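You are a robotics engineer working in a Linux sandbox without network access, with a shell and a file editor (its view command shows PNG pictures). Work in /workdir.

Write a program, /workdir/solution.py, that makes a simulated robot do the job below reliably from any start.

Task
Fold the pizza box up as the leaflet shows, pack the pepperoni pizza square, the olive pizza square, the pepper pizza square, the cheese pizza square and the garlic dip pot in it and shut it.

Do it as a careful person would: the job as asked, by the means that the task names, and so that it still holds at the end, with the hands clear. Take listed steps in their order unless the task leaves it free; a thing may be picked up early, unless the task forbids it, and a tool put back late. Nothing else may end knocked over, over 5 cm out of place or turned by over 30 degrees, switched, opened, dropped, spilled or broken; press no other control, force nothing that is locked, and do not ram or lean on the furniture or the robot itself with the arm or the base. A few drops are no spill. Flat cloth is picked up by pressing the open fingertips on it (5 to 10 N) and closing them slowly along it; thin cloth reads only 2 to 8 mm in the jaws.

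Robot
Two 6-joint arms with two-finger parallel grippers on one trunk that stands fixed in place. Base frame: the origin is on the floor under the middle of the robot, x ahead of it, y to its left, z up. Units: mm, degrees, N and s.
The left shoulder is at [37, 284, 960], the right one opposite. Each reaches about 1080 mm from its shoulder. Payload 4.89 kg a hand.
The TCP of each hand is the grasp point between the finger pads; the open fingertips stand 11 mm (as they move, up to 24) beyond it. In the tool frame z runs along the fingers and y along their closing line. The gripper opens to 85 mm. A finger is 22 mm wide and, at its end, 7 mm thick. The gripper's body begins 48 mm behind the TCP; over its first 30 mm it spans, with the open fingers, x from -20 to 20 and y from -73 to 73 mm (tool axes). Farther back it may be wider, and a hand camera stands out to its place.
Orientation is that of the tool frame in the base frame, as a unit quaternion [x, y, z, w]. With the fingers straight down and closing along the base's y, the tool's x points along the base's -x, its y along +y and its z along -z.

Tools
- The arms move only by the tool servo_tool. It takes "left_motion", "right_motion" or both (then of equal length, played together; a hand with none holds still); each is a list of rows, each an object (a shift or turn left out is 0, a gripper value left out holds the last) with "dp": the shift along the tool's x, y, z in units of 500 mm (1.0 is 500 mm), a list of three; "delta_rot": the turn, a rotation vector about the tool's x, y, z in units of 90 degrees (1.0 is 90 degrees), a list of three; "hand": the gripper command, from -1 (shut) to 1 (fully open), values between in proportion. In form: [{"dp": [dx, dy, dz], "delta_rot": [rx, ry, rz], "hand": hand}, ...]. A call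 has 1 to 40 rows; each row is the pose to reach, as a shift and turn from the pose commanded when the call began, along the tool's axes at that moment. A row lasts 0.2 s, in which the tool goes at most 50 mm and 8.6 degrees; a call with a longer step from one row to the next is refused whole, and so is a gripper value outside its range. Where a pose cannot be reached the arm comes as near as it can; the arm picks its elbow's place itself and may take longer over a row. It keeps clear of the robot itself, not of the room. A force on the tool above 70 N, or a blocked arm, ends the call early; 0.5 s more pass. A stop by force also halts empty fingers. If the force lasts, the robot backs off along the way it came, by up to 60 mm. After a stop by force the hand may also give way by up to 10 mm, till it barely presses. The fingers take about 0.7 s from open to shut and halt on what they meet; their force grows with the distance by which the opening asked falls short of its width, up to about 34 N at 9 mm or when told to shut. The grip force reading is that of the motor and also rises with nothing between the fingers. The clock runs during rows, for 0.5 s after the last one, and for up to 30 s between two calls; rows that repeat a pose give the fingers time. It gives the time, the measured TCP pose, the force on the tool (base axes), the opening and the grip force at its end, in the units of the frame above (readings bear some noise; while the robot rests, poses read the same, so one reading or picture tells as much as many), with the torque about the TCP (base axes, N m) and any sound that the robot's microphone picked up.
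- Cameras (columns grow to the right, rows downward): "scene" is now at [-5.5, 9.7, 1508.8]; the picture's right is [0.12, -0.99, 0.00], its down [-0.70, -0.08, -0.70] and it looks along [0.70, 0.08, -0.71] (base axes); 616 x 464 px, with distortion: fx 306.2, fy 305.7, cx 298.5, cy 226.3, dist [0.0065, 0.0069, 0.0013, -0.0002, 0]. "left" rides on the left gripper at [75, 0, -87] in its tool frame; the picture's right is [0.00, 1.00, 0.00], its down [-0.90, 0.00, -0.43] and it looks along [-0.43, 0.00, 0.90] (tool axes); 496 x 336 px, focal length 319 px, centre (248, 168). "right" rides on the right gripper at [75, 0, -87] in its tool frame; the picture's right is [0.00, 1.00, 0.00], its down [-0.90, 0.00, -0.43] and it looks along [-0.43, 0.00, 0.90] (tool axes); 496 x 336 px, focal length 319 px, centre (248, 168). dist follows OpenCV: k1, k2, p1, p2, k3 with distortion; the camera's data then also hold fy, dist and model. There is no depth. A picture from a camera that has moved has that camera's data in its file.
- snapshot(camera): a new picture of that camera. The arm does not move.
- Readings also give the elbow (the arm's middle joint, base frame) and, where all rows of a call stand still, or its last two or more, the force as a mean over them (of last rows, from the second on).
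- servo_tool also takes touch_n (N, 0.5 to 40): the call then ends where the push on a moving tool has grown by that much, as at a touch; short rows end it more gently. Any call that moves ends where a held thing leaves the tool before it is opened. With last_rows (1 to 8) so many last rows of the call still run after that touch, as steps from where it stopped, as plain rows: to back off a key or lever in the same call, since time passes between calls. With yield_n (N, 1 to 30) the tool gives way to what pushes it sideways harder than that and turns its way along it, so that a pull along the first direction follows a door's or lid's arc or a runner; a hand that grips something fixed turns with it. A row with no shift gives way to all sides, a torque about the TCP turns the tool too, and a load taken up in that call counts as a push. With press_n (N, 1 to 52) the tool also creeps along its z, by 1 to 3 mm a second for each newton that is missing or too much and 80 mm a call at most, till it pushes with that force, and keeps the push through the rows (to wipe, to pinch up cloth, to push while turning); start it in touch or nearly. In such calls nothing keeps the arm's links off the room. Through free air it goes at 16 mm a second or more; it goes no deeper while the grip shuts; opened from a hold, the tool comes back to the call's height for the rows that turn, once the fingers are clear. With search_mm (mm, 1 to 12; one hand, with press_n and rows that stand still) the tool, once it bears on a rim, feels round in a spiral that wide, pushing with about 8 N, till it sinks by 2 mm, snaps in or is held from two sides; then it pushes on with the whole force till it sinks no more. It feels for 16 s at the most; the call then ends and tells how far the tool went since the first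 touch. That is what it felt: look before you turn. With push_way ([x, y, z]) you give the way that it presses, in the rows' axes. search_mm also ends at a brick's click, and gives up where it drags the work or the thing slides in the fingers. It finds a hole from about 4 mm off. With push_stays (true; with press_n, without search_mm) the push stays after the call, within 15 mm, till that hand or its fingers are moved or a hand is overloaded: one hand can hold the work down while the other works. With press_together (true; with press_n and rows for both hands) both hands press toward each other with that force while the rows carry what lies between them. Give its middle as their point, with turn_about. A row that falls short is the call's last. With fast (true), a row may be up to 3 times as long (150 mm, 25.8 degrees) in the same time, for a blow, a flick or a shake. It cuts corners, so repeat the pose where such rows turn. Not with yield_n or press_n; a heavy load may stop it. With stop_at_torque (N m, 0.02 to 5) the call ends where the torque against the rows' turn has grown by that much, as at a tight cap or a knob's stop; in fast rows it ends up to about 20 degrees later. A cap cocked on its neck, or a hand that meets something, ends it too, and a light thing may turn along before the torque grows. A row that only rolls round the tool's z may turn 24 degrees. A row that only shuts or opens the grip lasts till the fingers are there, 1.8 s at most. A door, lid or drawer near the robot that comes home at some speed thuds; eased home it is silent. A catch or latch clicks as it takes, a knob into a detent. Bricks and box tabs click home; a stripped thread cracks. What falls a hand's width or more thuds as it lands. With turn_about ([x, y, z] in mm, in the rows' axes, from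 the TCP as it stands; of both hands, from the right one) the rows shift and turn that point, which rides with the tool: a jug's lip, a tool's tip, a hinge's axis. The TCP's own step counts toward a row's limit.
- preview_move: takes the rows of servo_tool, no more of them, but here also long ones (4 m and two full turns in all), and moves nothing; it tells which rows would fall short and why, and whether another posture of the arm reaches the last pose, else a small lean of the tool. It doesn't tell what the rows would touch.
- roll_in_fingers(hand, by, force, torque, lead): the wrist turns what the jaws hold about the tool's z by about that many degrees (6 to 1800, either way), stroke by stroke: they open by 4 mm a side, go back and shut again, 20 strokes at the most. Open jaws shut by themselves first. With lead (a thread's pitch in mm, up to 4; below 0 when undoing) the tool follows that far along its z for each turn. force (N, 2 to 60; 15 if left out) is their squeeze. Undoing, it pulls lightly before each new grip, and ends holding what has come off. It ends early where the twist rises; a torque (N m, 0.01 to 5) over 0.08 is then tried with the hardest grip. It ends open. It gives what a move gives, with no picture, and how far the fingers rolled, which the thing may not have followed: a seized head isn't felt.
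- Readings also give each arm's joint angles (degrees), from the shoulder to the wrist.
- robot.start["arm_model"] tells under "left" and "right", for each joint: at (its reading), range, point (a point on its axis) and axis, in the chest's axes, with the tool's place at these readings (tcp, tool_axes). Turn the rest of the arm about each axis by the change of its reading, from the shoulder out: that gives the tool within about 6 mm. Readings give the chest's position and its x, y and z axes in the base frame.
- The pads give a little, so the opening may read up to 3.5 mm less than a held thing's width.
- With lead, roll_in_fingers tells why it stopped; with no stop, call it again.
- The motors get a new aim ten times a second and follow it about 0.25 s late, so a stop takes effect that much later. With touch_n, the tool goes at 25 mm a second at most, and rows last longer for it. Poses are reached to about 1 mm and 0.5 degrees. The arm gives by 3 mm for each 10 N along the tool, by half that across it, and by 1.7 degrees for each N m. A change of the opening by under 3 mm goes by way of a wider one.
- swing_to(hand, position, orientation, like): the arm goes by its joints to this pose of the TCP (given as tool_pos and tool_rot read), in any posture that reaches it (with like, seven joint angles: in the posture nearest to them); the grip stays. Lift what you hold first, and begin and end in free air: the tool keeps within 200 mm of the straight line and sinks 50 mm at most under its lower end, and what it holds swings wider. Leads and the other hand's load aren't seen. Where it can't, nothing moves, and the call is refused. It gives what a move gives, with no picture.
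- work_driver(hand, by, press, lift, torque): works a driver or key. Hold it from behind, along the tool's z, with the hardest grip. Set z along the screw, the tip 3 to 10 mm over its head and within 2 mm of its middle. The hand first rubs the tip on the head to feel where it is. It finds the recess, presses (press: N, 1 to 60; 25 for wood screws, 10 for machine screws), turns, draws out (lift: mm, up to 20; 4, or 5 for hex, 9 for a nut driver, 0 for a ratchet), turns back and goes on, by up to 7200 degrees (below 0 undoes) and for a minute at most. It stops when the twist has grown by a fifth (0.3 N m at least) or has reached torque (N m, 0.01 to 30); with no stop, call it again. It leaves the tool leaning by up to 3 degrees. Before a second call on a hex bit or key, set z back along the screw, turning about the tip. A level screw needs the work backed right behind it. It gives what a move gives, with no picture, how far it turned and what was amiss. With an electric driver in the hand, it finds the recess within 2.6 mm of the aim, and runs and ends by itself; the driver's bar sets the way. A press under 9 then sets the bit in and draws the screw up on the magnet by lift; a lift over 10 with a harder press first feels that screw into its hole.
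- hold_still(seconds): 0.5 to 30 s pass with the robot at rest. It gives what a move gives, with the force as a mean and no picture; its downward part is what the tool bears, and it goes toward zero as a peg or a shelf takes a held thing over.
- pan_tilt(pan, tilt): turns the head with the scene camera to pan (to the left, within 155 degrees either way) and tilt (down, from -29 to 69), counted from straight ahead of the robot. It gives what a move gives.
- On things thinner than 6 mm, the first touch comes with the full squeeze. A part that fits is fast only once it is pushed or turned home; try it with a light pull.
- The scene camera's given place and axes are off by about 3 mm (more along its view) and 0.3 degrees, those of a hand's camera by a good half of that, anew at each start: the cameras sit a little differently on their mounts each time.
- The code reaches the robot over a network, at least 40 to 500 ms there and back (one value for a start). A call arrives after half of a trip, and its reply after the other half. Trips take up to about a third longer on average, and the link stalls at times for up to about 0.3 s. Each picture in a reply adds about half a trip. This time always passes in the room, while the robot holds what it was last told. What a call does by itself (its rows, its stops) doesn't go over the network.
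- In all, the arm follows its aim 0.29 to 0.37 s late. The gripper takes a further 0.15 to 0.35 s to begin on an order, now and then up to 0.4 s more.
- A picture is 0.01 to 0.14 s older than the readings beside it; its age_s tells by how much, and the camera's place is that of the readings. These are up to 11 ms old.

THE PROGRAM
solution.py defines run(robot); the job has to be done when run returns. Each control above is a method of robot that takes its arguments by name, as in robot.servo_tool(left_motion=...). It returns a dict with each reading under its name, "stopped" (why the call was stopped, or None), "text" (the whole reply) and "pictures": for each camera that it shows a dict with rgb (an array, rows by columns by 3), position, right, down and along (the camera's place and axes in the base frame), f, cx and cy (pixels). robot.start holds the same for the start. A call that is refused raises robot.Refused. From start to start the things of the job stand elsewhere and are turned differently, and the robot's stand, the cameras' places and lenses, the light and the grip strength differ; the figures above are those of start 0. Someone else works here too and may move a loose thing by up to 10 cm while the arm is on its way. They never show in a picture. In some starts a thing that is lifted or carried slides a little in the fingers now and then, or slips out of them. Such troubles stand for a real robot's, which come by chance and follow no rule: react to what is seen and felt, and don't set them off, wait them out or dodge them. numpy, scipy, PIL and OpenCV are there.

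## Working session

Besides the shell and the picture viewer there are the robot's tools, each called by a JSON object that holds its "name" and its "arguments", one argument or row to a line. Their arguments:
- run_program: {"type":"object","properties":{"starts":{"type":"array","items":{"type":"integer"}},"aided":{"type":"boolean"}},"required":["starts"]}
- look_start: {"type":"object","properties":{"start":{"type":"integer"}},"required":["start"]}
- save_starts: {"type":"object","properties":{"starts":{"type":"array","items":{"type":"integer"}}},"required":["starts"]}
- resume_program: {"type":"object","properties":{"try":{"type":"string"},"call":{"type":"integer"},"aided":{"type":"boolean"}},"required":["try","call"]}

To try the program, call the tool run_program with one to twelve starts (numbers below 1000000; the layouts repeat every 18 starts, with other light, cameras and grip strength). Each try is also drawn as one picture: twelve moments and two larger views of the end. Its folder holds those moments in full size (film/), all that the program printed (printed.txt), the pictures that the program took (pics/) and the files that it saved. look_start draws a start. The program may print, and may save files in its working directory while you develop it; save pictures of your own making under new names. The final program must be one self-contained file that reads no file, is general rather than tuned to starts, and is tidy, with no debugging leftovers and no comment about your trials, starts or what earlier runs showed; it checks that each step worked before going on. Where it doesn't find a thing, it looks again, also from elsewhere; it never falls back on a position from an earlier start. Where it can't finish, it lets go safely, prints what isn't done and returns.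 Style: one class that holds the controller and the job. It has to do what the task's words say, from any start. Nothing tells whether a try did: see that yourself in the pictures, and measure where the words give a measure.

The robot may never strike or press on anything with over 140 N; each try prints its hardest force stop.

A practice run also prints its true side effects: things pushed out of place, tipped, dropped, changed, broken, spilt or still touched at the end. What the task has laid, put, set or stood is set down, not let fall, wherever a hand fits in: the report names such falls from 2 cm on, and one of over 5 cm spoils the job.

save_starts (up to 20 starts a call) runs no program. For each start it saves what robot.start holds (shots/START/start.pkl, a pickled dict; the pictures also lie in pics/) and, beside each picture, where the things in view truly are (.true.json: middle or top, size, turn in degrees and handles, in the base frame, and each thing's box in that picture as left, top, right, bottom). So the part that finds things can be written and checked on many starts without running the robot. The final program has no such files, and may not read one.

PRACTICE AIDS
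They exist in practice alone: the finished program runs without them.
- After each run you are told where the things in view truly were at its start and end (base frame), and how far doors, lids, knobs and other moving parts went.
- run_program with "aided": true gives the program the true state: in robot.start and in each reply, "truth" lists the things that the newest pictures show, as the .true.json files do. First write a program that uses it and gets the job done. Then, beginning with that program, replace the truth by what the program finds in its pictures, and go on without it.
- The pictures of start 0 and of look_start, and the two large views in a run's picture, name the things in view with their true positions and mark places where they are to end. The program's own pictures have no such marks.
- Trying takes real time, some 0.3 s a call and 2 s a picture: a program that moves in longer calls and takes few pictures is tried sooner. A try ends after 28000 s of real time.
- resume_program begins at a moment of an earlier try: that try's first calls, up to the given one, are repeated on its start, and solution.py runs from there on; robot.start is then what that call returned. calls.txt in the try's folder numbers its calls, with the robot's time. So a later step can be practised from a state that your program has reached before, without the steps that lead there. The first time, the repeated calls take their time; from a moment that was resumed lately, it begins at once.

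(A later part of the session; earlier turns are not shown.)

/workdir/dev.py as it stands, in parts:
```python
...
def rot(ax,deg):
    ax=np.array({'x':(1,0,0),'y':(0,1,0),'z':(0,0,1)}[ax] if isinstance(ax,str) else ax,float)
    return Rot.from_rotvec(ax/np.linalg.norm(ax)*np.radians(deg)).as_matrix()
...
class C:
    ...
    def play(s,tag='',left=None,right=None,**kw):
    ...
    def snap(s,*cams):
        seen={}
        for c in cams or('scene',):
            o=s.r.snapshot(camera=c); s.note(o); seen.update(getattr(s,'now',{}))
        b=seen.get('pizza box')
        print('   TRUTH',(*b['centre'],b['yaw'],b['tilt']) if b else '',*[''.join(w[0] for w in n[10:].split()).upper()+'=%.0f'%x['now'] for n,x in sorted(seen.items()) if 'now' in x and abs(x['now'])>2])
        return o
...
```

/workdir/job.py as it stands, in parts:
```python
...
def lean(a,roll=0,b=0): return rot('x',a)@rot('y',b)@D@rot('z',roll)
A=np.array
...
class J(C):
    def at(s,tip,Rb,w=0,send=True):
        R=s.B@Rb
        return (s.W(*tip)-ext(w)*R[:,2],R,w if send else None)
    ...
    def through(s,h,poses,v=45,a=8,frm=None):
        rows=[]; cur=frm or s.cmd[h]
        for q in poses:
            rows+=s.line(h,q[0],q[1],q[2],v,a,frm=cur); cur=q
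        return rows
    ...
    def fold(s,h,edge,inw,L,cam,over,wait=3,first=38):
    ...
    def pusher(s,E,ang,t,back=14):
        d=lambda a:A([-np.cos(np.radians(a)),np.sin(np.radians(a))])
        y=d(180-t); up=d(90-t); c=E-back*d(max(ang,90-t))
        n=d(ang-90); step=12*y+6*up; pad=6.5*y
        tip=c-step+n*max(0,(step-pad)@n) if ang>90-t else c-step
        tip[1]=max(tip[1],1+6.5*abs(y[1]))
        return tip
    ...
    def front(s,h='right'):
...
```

```bash
cd /workdir && ls && cat dev.py && cat job.py && cat solution.py && cat geo.py && cat sheet.py
```

```text
__pycache__
dev.py
geo.py
job.py
pics
runs
sheet.py
shots
solution.py
start0
v
import numpy as np, time
from scipy.spatial.transform import Rotation as Rot
np.set_printoptions(precision=1,suppress=True,linewidth=200)
D=np.diag([-1.,1,-1])
def rot(ax,deg):
    ax=np.array({'x':(1,0,0),'y':(0,1,0),'z':(0,0,1)}[ax] if isinstance(ax,str) else ax,float)
    return Rot.from_rotvec(ax/np.linalg.norm(ax)*np.radians(deg)).as_matrix()
def frame(z,y):
    z=np.array(z,float);z/=np.linalg.norm(z);y=np.array(y,float);y-=z*(y@z);y/=np.linalg.norm(y)
    return np.stack([np.cross(y,z),y,z],1)
def g(w): return float(np.clip(w/42.5-1,-1,1))
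class C:
    def __init__(s,robot,verbose=True):
        s.r=robot; s.last=robot.start; s.v=verbose
        s.cmd={h:s.pose(h) for h in('left','right')}
        s.T={}; s.note(robot.start)
    def note(s,o):
        t=o.get('truth')
        if t:
            if isinstance(t,dict): t=t['things']
            s.now={x['name']:x for x in t}; s.T.update(s.now)
    def pose(s,h): return np.array(s.last[h+'_tool_pos']),Rot.from_quat(s.last[h+'_tool_rot']).as_matrix()
    def F(s,h): return np.array(s.last[h+'_contact_force'])
    def line(s,h,p,R=None,w=None,v=40,a=7,n=None,frm=None):
        p0,R0=frm[:2] if frm else s.cmd[h]; p=np.array(p,float); R=R0 if R is None else R
        rv=Rot.from_matrix(R0.T@R).as_rotvec()
        n=n or int(max(1,np.ceil(np.linalg.norm(p-p0)/v),np.ceil(np.degrees(np.linalg.norm(rv))/a)))
        return [(p0+(p-p0)*i/n,R0@Rot.from_rotvec(rv*i/n).as_matrix(),w) for i in range(1,n+1)]
    def play(s,tag='',left=None,right=None,**kw):
        P={h:list(x) for h,x in(('left',left),('right',right)) if x}
        for h,x in P.items(): P[h]=s.line(h,*x[0],v=48,a=8.4)+x[1:]
        n=max(len(x) for x in P.values())
        for x in P.values(): x+=[x[-1]]*(n-len(x))
        for k in range(0,n,40):
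            A={}
            for h,x in P.items():
                p0,R0=s.cmd[h]; rows=[]
                for p,R,w in x[k:k+40]:
                    row=dict(dp=list(R0.T@(p-p0)/500),delta_rot=list(Rot.from_matrix(R0.T@R).as_rotvec()/(np.pi/2)))
                    if w is not None: row['hand']=g(w)
                    rows.append(row)
                A[h+'_motion']=rows
            s.last=s.r.servo_tool(**A,**kw)
            for h,x in P.items():
                tgt=x[k:k+40][-1]
                s.cmd[h]=tgt[:2]
                if s.last['stopped'] or 'press_n' in kw:
                    p,R=s.pose(h); f=R.T@s.F(h)
                    s.cmd[h]=(p-R@(f*[.15,.15,.3]),tgt[1] if np.linalg.norm(Rot.from_matrix(R.T@tgt[1]).as_rotvec())<.03 else R)
                elif np.linalg.norm(s.F(h))<2 and not kw:
                    e=s.pose(h)[0]-tgt[0]; s.cmd[h]=(tgt[0]+e*(1 if np.linalg.norm(e)>3 else .5),tgt[1])
                if s.v:
                    o='left' if h=='right' else 'right'; B=getattr(s,'B',np.eye(3)); cc=getattr(s,'c',np.zeros(3))
                    st=s.last['stopped'] or ''
                    print(f"{s.last['time']:.0f} {tag} {h[0]} at{B.T@(s.pose(h)[0]-cc)} e{B.T@(s.pose(h)[0]-tgt[0])} F{B.T@s.F(h)} w{s.last[h+'_width']:.0f}"+(f" oF{B.T@s.F(o)}" if len(P)==1 else ''),'TOUCH' if 'as was asked' in st else st,*[l for l in s.last['text'].split('\n') if any(k in l.lower() for k in('sound','hear','click','short','thud'))])
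            if s.last['stopped'] and 'held thing left' in s.last['stopped']:
                import re
                i=k+int(re.search(r'row (\d+)',s.last['stopped']).group(1)); rest={}
                for h,x in P.items():
                    s.cmd[h]=s.pose(h); q=x[min(i,n-1)]; rest[h]=s.line(h,*q)+x[i+1:]
                return s.play(tag+'+',**rest,**kw)
            if s.last['stopped']: break
        return s.last
    def move(s,h,p,R=None,w=None,v=40,a=7,n=None,tag='',still=0,**kw):
        L=s.line(h,p,R,w,v,a,n); L+=[L[-1]]*still
        return s.play(tag,**{h:L},**kw)
    def snap(s,*cams):
        seen={}
        for c in cams or('scene',):
            o=s.r.snapshot(camera=c); s.note(o); seen.update(getattr(s,'now',{}))
        b=seen.get('pizza box')
        print('   TRUTH',(*b['centre'],b['yaw'],b['tilt']) if b else '',*[''.join(w[0] for w in n[10:].split()).upper()+'=%.0f'%x['now'] for n,x in sorted(seen.items()) if 'now' in x and abs(x['now'])>2])
        return o
    def box(s):
        b=s.T['pizza box']; a=s.T['pizza box left side']; 
        s.c=np.array([*b['centre'][:2],740.]); s.B=rot('z',b['yaw'])
    def W(s,u,v,z): return s.c+s.B@np.array([u,v,z],float)
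import sys; sys.path.insert(0,'/workdir')
from dev import *
def ext(w): return 24-58*(0.996-np.sqrt(1-((w/2-5.2)/58)**2))
def lean(a,roll=0,b=0): return rot('x',a)@rot('y',b)@D@rot('z',roll)
A=np.array
sn=lambda a:np.sin(np.radians(a)); cs=lambda a:np.cos(np.radians(a)); dd=lambda a:A([-cs(a),sn(a)])
class J(C):
    def at(s,tip,Rb,w=0,send=True):
        R=s.B@Rb
        return (s.W(*tip)-ext(w)*R[:,2],R,w if send else None)
    def tip(s,h):
        p,R=s.pose(h); return s.B.T@(p+ext(s.last[h+'_width'])*R[:,2]-s.c)
    def through(s,h,poses,v=45,a=8,frm=None):
        rows=[]; cur=frm or s.cmd[h]
        for q in poses:
            rows+=s.line(h,q[0],q[1],q[2],v,a,frm=cur); cur=q
        return rows
    def go(s,h,poses,tag='',v=45,a=8,still=0,**kw):
        rows=s.through(h,poses,v,a); rows+=rows[-1:]*still
        return s.play(tag,**{h:rows},**kw)
    def up(s,h,d): return (s.cmd[h][0]+[0,0,d],s.cmd[h][1],None)
    def sync(s,h): s.cmd[h]=s.pose(h)
    def truth_box(s,*cams):
        s.T.pop('pizza box',None)
        s.snap(*cams)
        b=s.T.get('pizza box')
        if b is None: print('no box truth'); return
        ax=[x['axis'] for n,x in s.T.items() if n in('pizza box back wall',)]
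        s.c=A([*b['centre'][:2],740.]); s.B=rot('z',b['yaw'])
    def hold(s,h,uv,Rb,n=25):
        s.go(h,[s.at((*uv,110),Rb),s.at((*uv,18),Rb)],'hold')
        s.go(h,[s.at((*uv,-10),Rb)],'touch',v=4,touch_n=5)
        p,R=s.cmd[h]; base=A([60,420 if h=='left' else -420,p[2]]); d=(base-p)/np.linalg.norm(base-p)
        s.move(h,p+1.5*d,n=3,still=4,press_n=n,push_stays=True,push_way=list(R.T@[0,0,-1]),tag='press')
    def release(s,h,d=110):
        s.go(h,[s.up(h,20),s.up(h,d)],'release',v=30); s.sync(h)
    def padpose(s,e,inw,cam,x,z,t=5,w=50,side=0):
        Z=A([0,0,1.]); y=inw*cs(t)+Z*sn(t); Rb=frame(inw*sn(t)-Z*cs(t),y)
        if Rb[:,0]@A([*cam,0])<0: Rb=Rb@rot('z',180)
        return s.at(e+inw*x+Z*z+y*w/2,Rb,w)
    def engage(s,h,e,inw,cam,x0,high):
        P=lambda x,z:s.padpose(e,inw,cam,x,z); I=s.B@inw
        s.go(h,([P(x0-8,75)] if high else [])+[P(x0-8,7)],'to edge')
        s.go(h,[P(x0-8,-8)],'table',v=3,touch_n=3)
        p,R=s.cmd[h]
        s.move(h,p-[0,0,.7]+5*I,n=2,still=5,press_n=11,push_stays=True,push_way=list(R.T@I),tag='edge')
        return (s.tip(h)-e)@inw-s.last[h+'_width']/2
    def fold(s,h,edge,inw,L,cam,over,wait=3,first=38):
        e=A([*edge,0.]); inw=A([*inw,0.]); I=s.B@inw; Z=A([0,0,1.]); give=A([1/3.2,1/2.2])
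        w3=lambda q:I*q[0]+Z*q[1]; E=lambda a:L*dd(a)+1.5*dd(a-90)
        load=lambda a,f:give*(-f*dd(a)+5*min(1,a/18)*dd(a+90))
        off=0
        for k in range(4):
            off=s.engage(h,e,inw,cam,off,k==0)
            p,R=s.cmd[h]; p=p-w3(E(0)+load(0,-s.F(h)@I))
            s.play('lift',**{h:[(p+w3(E(a)+load(a,16+k)),R,None) for a in np.r_[0,0,np.linspace(0,first,int(first/3.8)+1)]]})
            f=s.F(h)@w3(dd(first)); print(f'   off {off:.1f} f {f:.1f}')
            if s.dbg: s.snap(h)
            s.play('off',**{h:[(s.cmd[h][0]+w3(q),R,None) for q in((-10,2),(-L*(1-cs(first))-18,-4))]}); s.sync(h)
            if f>3: break
        if not over: return off
        o2=s.engage(h,e,inw,cam,off,False)
        a0=.6*(first-13); b0=E(a0)[1]+.9
        c=lambda a:E(a)-b0*dd(max(a,85))
        hinge=o2-c(a0)[0]
        path=lambda a:c(a)+load(a,np.interp(a,[15,40,70],[9,5,0]))
        p,R=s.cmd[h]; p=p-w3(c(a0)+give*[-s.F(h)@I,0])
        s.play('fold',**{h:[(p+w3(path(a)),R,None) for a in np.r_[np.linspace(a0,50,7),np.linspace(50,over,int((over-50)/10)+2)[1:]]]})
        q=s.padpose(e,inw,cam,hinge+c(over)[0],1.5+c(over)[1])[0]; er=s.pose(h)[0]-q; print(f'   hinge {hinge-L:.1f} er',s.B.T@er,s.B.T@s.F(h))
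        p=s.cmd[h][0]-er*1.15
        s.play('set',**{h:[(p,R,None)]*int(wait*5)})
        if s.dbg: s.snap(h)
        p=s.cmd[h][0]-w3(path(over))
        rows=[(p+w3(path(a)),R,None) for a in np.linspace(over,over*.55,5)[1:]]
        rows+=[(rows[-1][0]+w3(q),R,None) for q in((-8,10),(-12,50))]
        s.play('back',**{h:rows}); s.sync(h)
        return hinge-L
    def pusher(s,E,ang,t,back=14):
        d=lambda a:A([-np.cos(np.radians(a)),np.sin(np.radians(a))])
        y=d(180-t); up=d(90-t); c=E-back*d(max(ang,90-t))
        n=d(ang-90); step=12*y+6*up; pad=6.5*y
        tip=c-step+n*max(0,(step-pad)@n) if ang>90-t else c-step
        tip[1]=max(tip[1],1+6.5*abs(y[1]))
        return tip
    def ear(s,h,su,sv,Rb,shut=14):
        E=lambda ua,vc,w,z=12:s.at((su*(ua+w/2),sv*vc,z),Rb,w)
        rows=s.through(h,[E(138,138,6,66),E(142,134,8)])
        rows+=s.through(h,[E(100,137,42),E(78,130,42),E(70,112,42),E(66,92,42),E(62,78,42),E(71,74,42)],v=18,frm=rows[-1])
        rows+=[E(99-shut,74,shut)]*8
        s.play('ear',**{h:rows})
        if s.dbg: s.snap(h)
        rows=[E(69,74,46)]*3
        rows+=s.through(h,[E(62,85,46),E(66,122,46,16),E(66,122,46,80)],v=25,frm=rows[-1])
        s.play('ear back',**{h:rows})
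    def front(s,h='right'):
        off=s.fold(h,(0,-201),(0,1),48,(-1,0),0,0,62)
        H0=A([-101.5+off+1,1.5])
        def pose(tipA,t,w,corner):
            y=A([cs(t),sn(t)]); m=A(tipA)-y*(w/2+corner)
            return s.at((0,*m),lean(t),w)
        def chain(al,psi,t,back):
            E=H0+48*dd(al)+6.8*dd(al+psi/6)+44.7*dd(al+psi)+1.5*dd(al+psi-90)
            return s.pusher(E,al+psi,t,back)
        q=chain(0,32,40,22)
        rows=s.through(h,[s.at((0,*(q+[-8,0]+k*dd(50))),lean(40)) for k in(60,0)])
        for al in np.linspace(0,88,14):
            t=np.interp(al,[30,88],[40,28]); rows.append(s.at((0,*chain(al,np.interp(al,[0,15,70,88],[36,44,52,60]),t,22)),lean(t)))
        s.play('raise',**{h:rows}); s.snap('left')
        def grip(a,t,w): return pose(H0+a-[0,1.5],t,w,0)
        rows=s.through(h,[grip((22,68),28,20),grip((24,66),28,40),grip((25,64),28,40),grip((26,60),28,40)],v=15)
        s.play('over',**{h:rows}); s.snap('left')
        rows=s.through(h,[grip((28,53),20,30)],v=5)
        s.play('upright',**{h:rows+rows[-1:]}); s.snap('left')
        rows=s.through(h,[grip((29,40),6,30),grip((29.5,22),0,30)],v=7)
        s.play('down',**{h:rows}); s.snap('left')
        rows=[grip((22,22),0,22),grip((14,22),0,14),grip((7,22),0,6)]+[grip((4,22),0,0)]*5
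        s.play('pinch',**{h:rows}); s.snap('left')
        rows=[grip((11,22),0,14)]*3+[grip((11,z),0,14) for z in (40,60,80)]
        s.play('open',**{h:rows}); s.snap('left','right')
    dbg=False
import sys; sys.path.insert(0,'/workdir')
from job import *
def run(robot):
    c=J(robot); c.c=A([739,178,740.]); c.B=rot('z',5); c.v=False
    c.ear('right',1,-1,lean(28,-90)); c.ear('right',-1,-1,lean(0,-90))
    c.go('right',[c.at((0,-215,90),lean(0))])
    c.truth_box('left','right'); c.v=True
    c.front()
import numpy as np, cv2, json, pickle
def ray(p,uv):
    uv=np.atleast_2d(np.array(uv,float))
    K=np.array([[p['f'],0,p['cx']],[0,p.get('fy',p['f']),p['cy']],[0,0,1]])
    n=cv2.undistortPoints(uv.reshape(-1,1,2),K,np.array(p.get('dist',[0]*5),float)).reshape(-1,2)
    return n[:,:1]*np.array(p['right'])+n[:,1:]*np.array(p['down'])+np.array(p['along'])
def onz(p,uv,z):
    d=ray(p,uv); o=np.array(p['position']); return o+d*((z-o[2])/d[:,2:3])
def proj(p,X):
    X=np.atleast_2d(X)-np.array(p['position'])
    c=np.stack([X@np.array(p['right']),X@np.array(p['down']),X@np.array(p['along'])],1)
    K=np.array([[p['f'],0,p['cx']],[0,p.get('fy',p['f']),p['cy']],[0,0,1]])
    return cv2.projectPoints(c,np.zeros(3),np.zeros(3),K,np.array(p.get('dist',[0]*5),float))[0].reshape(-1,2)
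def load(path):
    p=json.load(open(path[:-4]+'.json')); p['rgb']=cv2.imread(path)[:,:,::-1].copy(); return p
def ortho(p,c,yaw,u0,u1,v0,v1,s,z):
    # image columns = -v (lid at left), rows = -u (robot at bottom)
    V,U=np.meshgrid(np.arange(v1,v0,-1/s),np.arange(u1,u0,-1/s))
    a=np.radians(yaw)
    X=np.stack([c[0]+U*np.cos(a)-V*np.sin(a),c[1]+U*np.sin(a)+V*np.cos(a),np.full_like(U,z)],-1).reshape(-1,3)-np.array(p['position'])
    x=X@np.array(p['right']);y=X@np.array(p['down']);w=X@np.array(p['along'])
    x/=w;y/=w
    k=p.get('dist',[0]*5); r2=x*x+y*y; g=1+k[0]*r2+k[1]*r2*r2
    xd=x*g+2*k[2]*x*y+k[3]*(r2+2*x*x); yd=y*g+k[2]*(r2+2*y*y)+2*k[3]*x*y
    return cv2.remap(p['rgb'],(xd*p['f']+p['cx']).reshape(U.shape).astype(np.float32),(yd*p.get('fy',p['f'])+p['cy']).reshape(U.shape).astype(np.float32),cv2.INTER_CUBIC)
import sys,glob,cv2,numpy as np
run=sys.argv[1]; sel=sys.argv[2:] 
fs=sorted(glob.glob(f'runs/{run}*/pics/*.png'))
if sel: fs=[f for f in fs if any(f.split('/')[-1].startswith(s) for s in sel)]
ims=[]
for f in fs:
    im=cv2.imread(f); im=cv2.resize(im,(496,336)); cv2.putText(im,f.split('/')[-1][:-4],(4,14),0,.5,(0,255,255),1); ims.append(im)
n=3 if len(ims)>4 else 2
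while len(ims)%n: ims.append(np.zeros_like(ims[0]))
cv2.imwrite('v/a.png',np.vstack([np.hstack(ims[i:i+n]) for i in range(0,len(ims),n)]))
```

```bash
cd /workdir && ls runs && cat runs/024_start7/calls.txt | tail -60 && cat runs/024_start7/printed.txt | tail -60
```

```text
002_start0
003_start0
004_start0
005_start0
006_start0
007_start0
008_start0
009_start0
010_start0
011_start0
012_start0
013_start7
014_start7
015_start7
016_start7
017_start7
018_start7
019_start7
020_start7
021_start7
022_start7
023_start7
024_start7
23 56.2 s servo_tool
24 58.1 s servo_tool
25 60.5 s servo_tool
26 64.2 s servo_tool
27 64.7 s snapshot
28 66.5 s servo_tool
29 67.8 s servo_tool
30 69.6 s servo_tool
31 72.1 s servo_tool
32 75.8 s servo_tool
33 76.2 s snapshot
34 77.9 s servo_tool
35 79.1 s servo_tool
36 81.0 s servo_tool
37 83.5 s servo_tool
38 88.1 s servo_tool
39 92.2 s servo_tool
40 92.8 s snapshot
41 95.3 s servo_tool
42 95.9 s snapshot
43 101.8 s servo_tool
44 104.8 s servo_tool
45 111.0 s servo_tool
46 114.0 s servo_tool
47 115.7 s servo_tool
48 116.1 s snapshot
49 116.9 s snapshot
50 119.0 s servo_tool
51 120.8 s servo_tool
52 123.1 s servo_tool
53 125.1 s servo_tool
54 127.6 s servo_tool
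55 130.4 s servo_tool
56 133.7 s servo_tool
57 139.2 s servo_tool
58 142.1 s servo_tool
59 148.5 s servo_tool
60 151.4 s servo_tool
61 154.8 s servo_tool
62 155.3 s snapshot
63 156.0 s snapshot
64 158.1 s servo_tool
65 160.0 s servo_tool
66 162.4 s servo_tool
67 167.3 s servo_tool
68 168.9 s servo_tool
69 174.1 s servo_tool
70 174.6 s snapshot
71 176.7 s servo_tool
72 177.3 s snapshot
73 179.2 s servo_tool
74 179.6 s snapshot
75 181.9 s servo_tool
76 182.4 s snapshot
77 185.5 s servo_tool
78 186.0 s snapshot
79 194.3 s servo_tool
80 195.5 s servo_tool
81 196.2 s snapshot
82 196.8 s snapshot
   TRUTH (739.0, 178.0, 741.0, 5.0, 0) LBE=90 LFE=90 LS=84 RBE=91 RS=83
158 to edge r at[  -0.6 -187.7   31.3] e[-0.6 -1.8  1.5] F[ 1.3 -0.2 -0.8] w50 oF[-0.2 -3.1 25. ] 
160 table r at[   1.3 -185.7   23.2] e[1.3 0.2 8.4] F[0.2 0.3 1.2] w50 oF[-0.3 -2.5 25.1] TOUCH
162 edge r at[   1.3 -176.2   22.8] e[0.1 4.6 0.7] F[ -0.9 -11.7   1.5] w51 oF[ 0.1  0.8 26.2] 
167 lift r at[   1.8 -151.3   64.9] e[ 0.3 -1.1  4.8] F[ -0.2 -10.5   8.3] w52 oF[-0.   5.2 24.2] 
   off 0.5 f 12.3
169 off r at[   1.6 -191.7   54.9] e[ 0.1  2.  -1.2] F[-0.4 -0.3  0.4] w50 oF[-0.5  5.1 25.8] 
174 raise r at[  -0.3 -105.    87.5] e[-0.3 -0.7  3. ] F[-1.5 -1.7  3.1] w0 oF[-0.3  9.8 24.3] 
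   TRUTH (740.0, 191.0, 741.0, 6.0, 0) FW=51 IW=71 LBE=90 LFE=90 RBE=91 RFE=90 RS=83 WT=24
177 over r at[   0.  -102.9   77.1] e[ 0.  -0.8  6.8] F[-1.4 -3.2  9.3] w42 oF[-0.8  9.3 24.5] 
   TRUTH (740.0, 191.0, 741.0, 6.0, 0) FW=69 IW=68 LBE=90 LFE=90 RBE=91 RFE=90 RS=83 WT=23
179 upright r at[ -0.4 -93.6  75.9] e[-0.4  0.4  6. ] F[ 1.6 -1.   9.6] w33 oF[-0.8  9.  26.1] 
   TRUTH (740.0, 191.0, 741.0, 6.0, 0) FW=82 IW=68 LBE=90 LFE=90 RBE=91 RFE=90 RS=83 WT=23
182 down r at[ -0.3 -83.9  66.1] e[-0.3  1.6 20.7] F[-11.1  -5.9  36.6] w38 oF[ 1.1  8.8 25.2] 
   TRUTH (740.0, 191.0, 741.0, 6.0, 0) FW=91 IW=100 LBE=90 LFE=92 RBE=91 RFE=92 RS=84 WT=32
186 pinch r at[  0.3 -88.8  57.5] e[ 0.3  7.2 11.5] F[-2.2 12.2 17.6] w33 oF[ 1.1  3.2 24. ] 
   TRUTH (740.0, 188.0, 741.0, 6.0, 0) FW=89 IW=112 LBE=90 LFE=89 RBE=91 RFE=89 RS=87 WT=48
194 open r at[ -2.4 -91.6  74.5] e[ -2.4   4.3 -29.7] F[-4.1 -1.   8.2] w14 oF[-0.3 -0.7 24.9] stopped in row 6 (right hand): the held thing left the tool; the commanded pose is now the measured one
196 open+ r at[  2.2 -95.9 100.4] e[ 2.2  0.1 -3.8] F[0.3 0.7 0.4] w14 oF[-0.9 -0.9 25.4] 
   TRUTH (740.0, 186.0, 741.0, 6.0, 0) FW=51 IW=69 LBE=90 LFE=90 RBE=91 RFE=90 RS=84 WT=28
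```

```bash
cd /workdir && python3 sheet.py 024 && ls runs/024_start7 runs/024_start7/pics && ls start0/pics && cat shots/7/pics/*scene*.true.json | head -c 6000
```

```text
runs/024_start7:
calls.txt
film
film.png
pics
printed.txt
solution.py

runs/024_start7/pics:
085_left.json
085_left.png
086_right.json
086_right.png
095_left.json
095_left.png
098_left.json
098_left.png
100_left.json
100_left.png
102_left.json
102_left.png
104_left.json
104_left.png
108_left.json
108_left.png
110_right.json
110_right.png
000_left.json
000_left.png
000_right.json
000_right.png
000_scene.json
000_scene.png
{"time_s": 0.0, "things": [{"name": "pizza box", "centre": [740.0, 178.0, 741.0], "size": [193.0, 203.0, 3.0], "yaw": 5.0, "tilt": 0, "foot_top_z": [740.0, 743.0], "box": [230, 219, 283, 256]}, {"name": "pepperoni pizza square", "centre": [740.0, -124.0, 754.0], "size": [52.0, 66.0, 20.0], "yaw": -89.0, "tilt": 0, "foot_top_z": [744.0, 763.0], "box": [325, 229, 339, 243]}, {"name": "pizza box inside", "top": [739.0, 180.0, 743.0], "size": [166.0, 166.0], "yaw": 5.0}, {"name": "olive pizza square", "centre": [738.0, -212.0, 754.0], "size": [52.0, 66.0, 20.0], "yaw": -94.0, "tilt": 0, "foot_top_z": [744.0, 763.0], "box": [346, 229, 361, 244]}, {"name": "pepper pizza square", "centre": [840.0, -127.0, 754.0], "size": [52.0, 66.0, 20.0], "yaw": -96.0, "tilt": 0, "foot_top_z": [744.0, 763.0], "box": [325, 212, 337, 225]}, {"name": "cheese pizza square", "centre": [837.0, -215.0, 754.0], "size": [52.0, 66.0, 20.0], "yaw": -90.0, "tilt": 0, "foot_top_z": [744.0, 763.0], "box": [344, 213, 358, 226]}, {"name": "garlic dip pot", "centre": [936.0, -174.0, 754.0], "size": [50.0, 50.0, 20.0], "yaw": -92.0, "tilt": 0, "foot_top_z": [744.0, 764.0], "box": [335, 200, 345, 210]}, {"name": "pizza box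 left side", "centre": [619.0, 168.0, 741.0], "moves": "turns", "axis": [-0.08, 1.0, 0.0], "pivot": [643.0, 170.0, 741.0], "now": 0.0, "shut_open": [90.0, 0.0], "box": [230, 252, 283, 266]}, {"name": "pizza box left back ear", "centre": [609.0, 293.0, 741.0], "handles": [[617.0, 314.0, 741.0]], "moves": "turns", "axis": [1.0, 0.08, 0.0], "pivot": [611.0, 266.0, 741.0], "now": 0.0, "shut_open": [90.0, 0.0], "box": [215, 256, 231, 266]}, {"name": "pizza box left front ear", "centre": [630.0, 41.0, 741.0], "handles": [[642.0, 19.0, 741.0]], "moves": "turns", "axis": [-1.0, -0.08, 0.0], "pivot": [627.0, 70.0, 741.0], "now": -0.0, "shut_open": [90.0, 0.0], "box": [282, 252, 298, 262]}, {"name": "pizza box back wall", "centre": [729.0, 303.0, 741.0], "moves": "turns", "axis": [1.0, 0.08, 0.0], "pivot": [731.0, 279.0, 741.0], "now": -0.0, "shut_open": [90.0, 0.0], "box": [217, 221, 235, 256]}, {"name": "pizza box front wall", "centre": [750.0, 53.0, 741.0], "moves": "turns", "axis": [-1.0, -0.08, 0.0], "pivot": [748.0, 77.0, 741.0], "now": -0.0, "shut_open": [90.0, 0.0], "box": [282, 219, 296, 253]}, {"name": "pizza box wall top", "centre": [752.0, 25.0, 741.0], "moves": "turns", "axis": [-1.0, -0.08, 0.0], "pivot": [752.0, 29.0, 741.0], "now": 0.0, "shut_open": [90.0, 0.0], "box": [294, 219, 298, 252]}, {"name": "pizza box left lid wing", "centre": [608.0, 417.0, 741.0], "handles": [[594.0, 427.0, 741.0]], "moves": "turns", "axis": [-0.08, 1.0, 0.0], "pivot": [627.0, 416.0, 741.0], "now": 0.0, "shut_open": [90.0, 0.0], "box": [168, 255, 216, 266]}, {"name": "pizza box inner wall", "centre": [755.0, -1.0, 741.0], "handles": [[756.0, -17.0, 741.0]], "moves": "turns", "axis": [-1.0, -0.08, 0.0], "pivot": [753.0, 22.0, 741.0], "now": 0.0, "shut_open": [90.0, 0.0], "box": [294, 219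, 309, 252]}, {"name": "pizza box lid", "centre": [719.0, 423.0, 741.0], "moves": "turns", "axis": [1.0, 0.08, 0.0], "pivot": [727.0, 327.0, 741.0], "now": 0.0, "shut_open": [90.0, 0.0], "box": [166, 222, 225, 258]}]}
```

View /workdir/v/a.png

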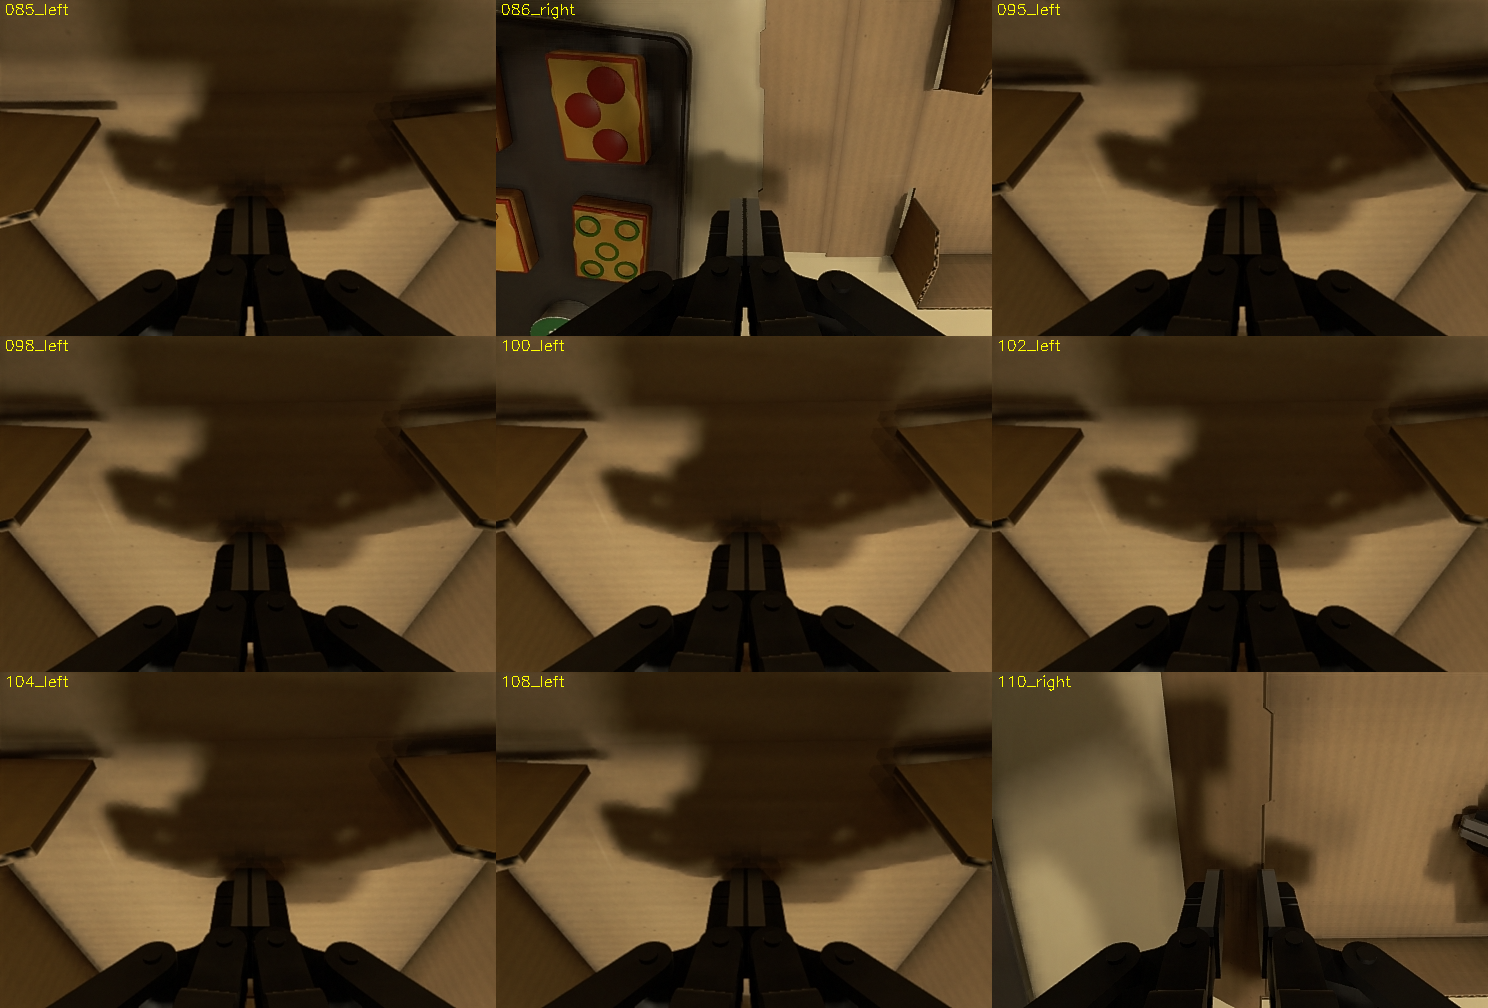

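View /workdir/start0/pics/000_scene.png

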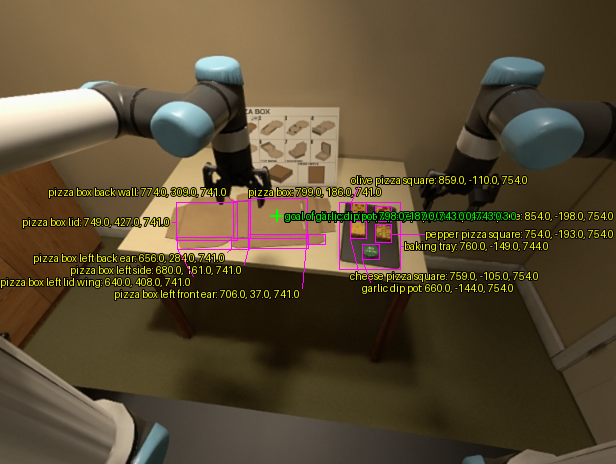

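```bash
cd /workdir && python3 - <<'E'
s=open('job.py').read()
i=s.index('    def front('); j=s.index('    dbg=False')
new='''    def front(s,h='right'):
        off=s.fold(h,(0,-201),(0,1),48,(-1,0),0,0,50)
        s.snap('left')
        H0=A([-101.5+off+1,1.5])
        def chain(al,psi,back=11):
            E=H0+48*dd(al)+6.8*dd(al+psi/5)+44.7*dd(al+psi)+1.5*dd(al+psi-90)
            return s.pusher(E,al+psi,0,back)
        def grip(a,w): return s.at((0,a[0]-w/2,a[1]),lean(0),w)
        q=chain(0,26)
        rows=s.through(h,[grip(q+[-10,30],0),grip(q+[-8,0],0)])
        for al in np.linspace(0,45,8): rows.append(grip(chain(al,np.interp(al,[0,15,90],[32,42,62])),0))
        s.play('raise',**{h:rows}); s.snap('left')
        rows=[grip(chain(al,np.interp(al,[0,15,90],[32,42,62])),w) for al,w in zip(np.linspace(50,92,8),np.linspace(0,36,8))]
        s.play('raise',**{h:rows}); s.snap('left')
        rows=[grip(chain(93,psi),40) for psi in np.linspace(66,88,4)]
        s.play('over',**{h:rows}); s.snap('left')
        top=H0+[5,51]; b=H0[0]-1.5
        def down(th,r=33):
            a=top+r*dd(180+th)+1.5*dd(90+th); return grip(a,a[0]-b)
        s.play('down',**{h:[down(t) for t in np.linspace(5,45,6)]}); s.snap('left')
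        s.play('down',**{h:[down(t) for t in np.linspace(50,80,5)]}); s.snap('left')
        rows=[s.at((0,H0[0]+3.4,z),lean(0),w) for z,w in((18,10),(17,6),(16,3),(15,3),(14,3),(13,3))]
        s.play('pinch',**{h:rows}); s.snap('left')
        rows=[s.at((0,H0[0]+3.4,z),lean(0),0) for z in(13,13,11,9,7,7,7)]
        s.play('drag',**{h:rows}); s.snap('left')
        rows=[s.at((0,H0[0]+5,z),lean(0),20) for z in(13,13,13,13,30,50,70,90)]
        s.play('open',**{h:rows}); s.snap('left','right')
'''
open('job.py','w').write(s[:i]+new+s[j:])
open('solution.py','w').write('''import sys; sys.path.insert(0,'/workdir')
from job import *
def run(robot):
    c=J(robot); c.c=A([739,178,740.]); c.B=rot('z',5)
    c.front()
''')
E
```

```text
(no output)
```

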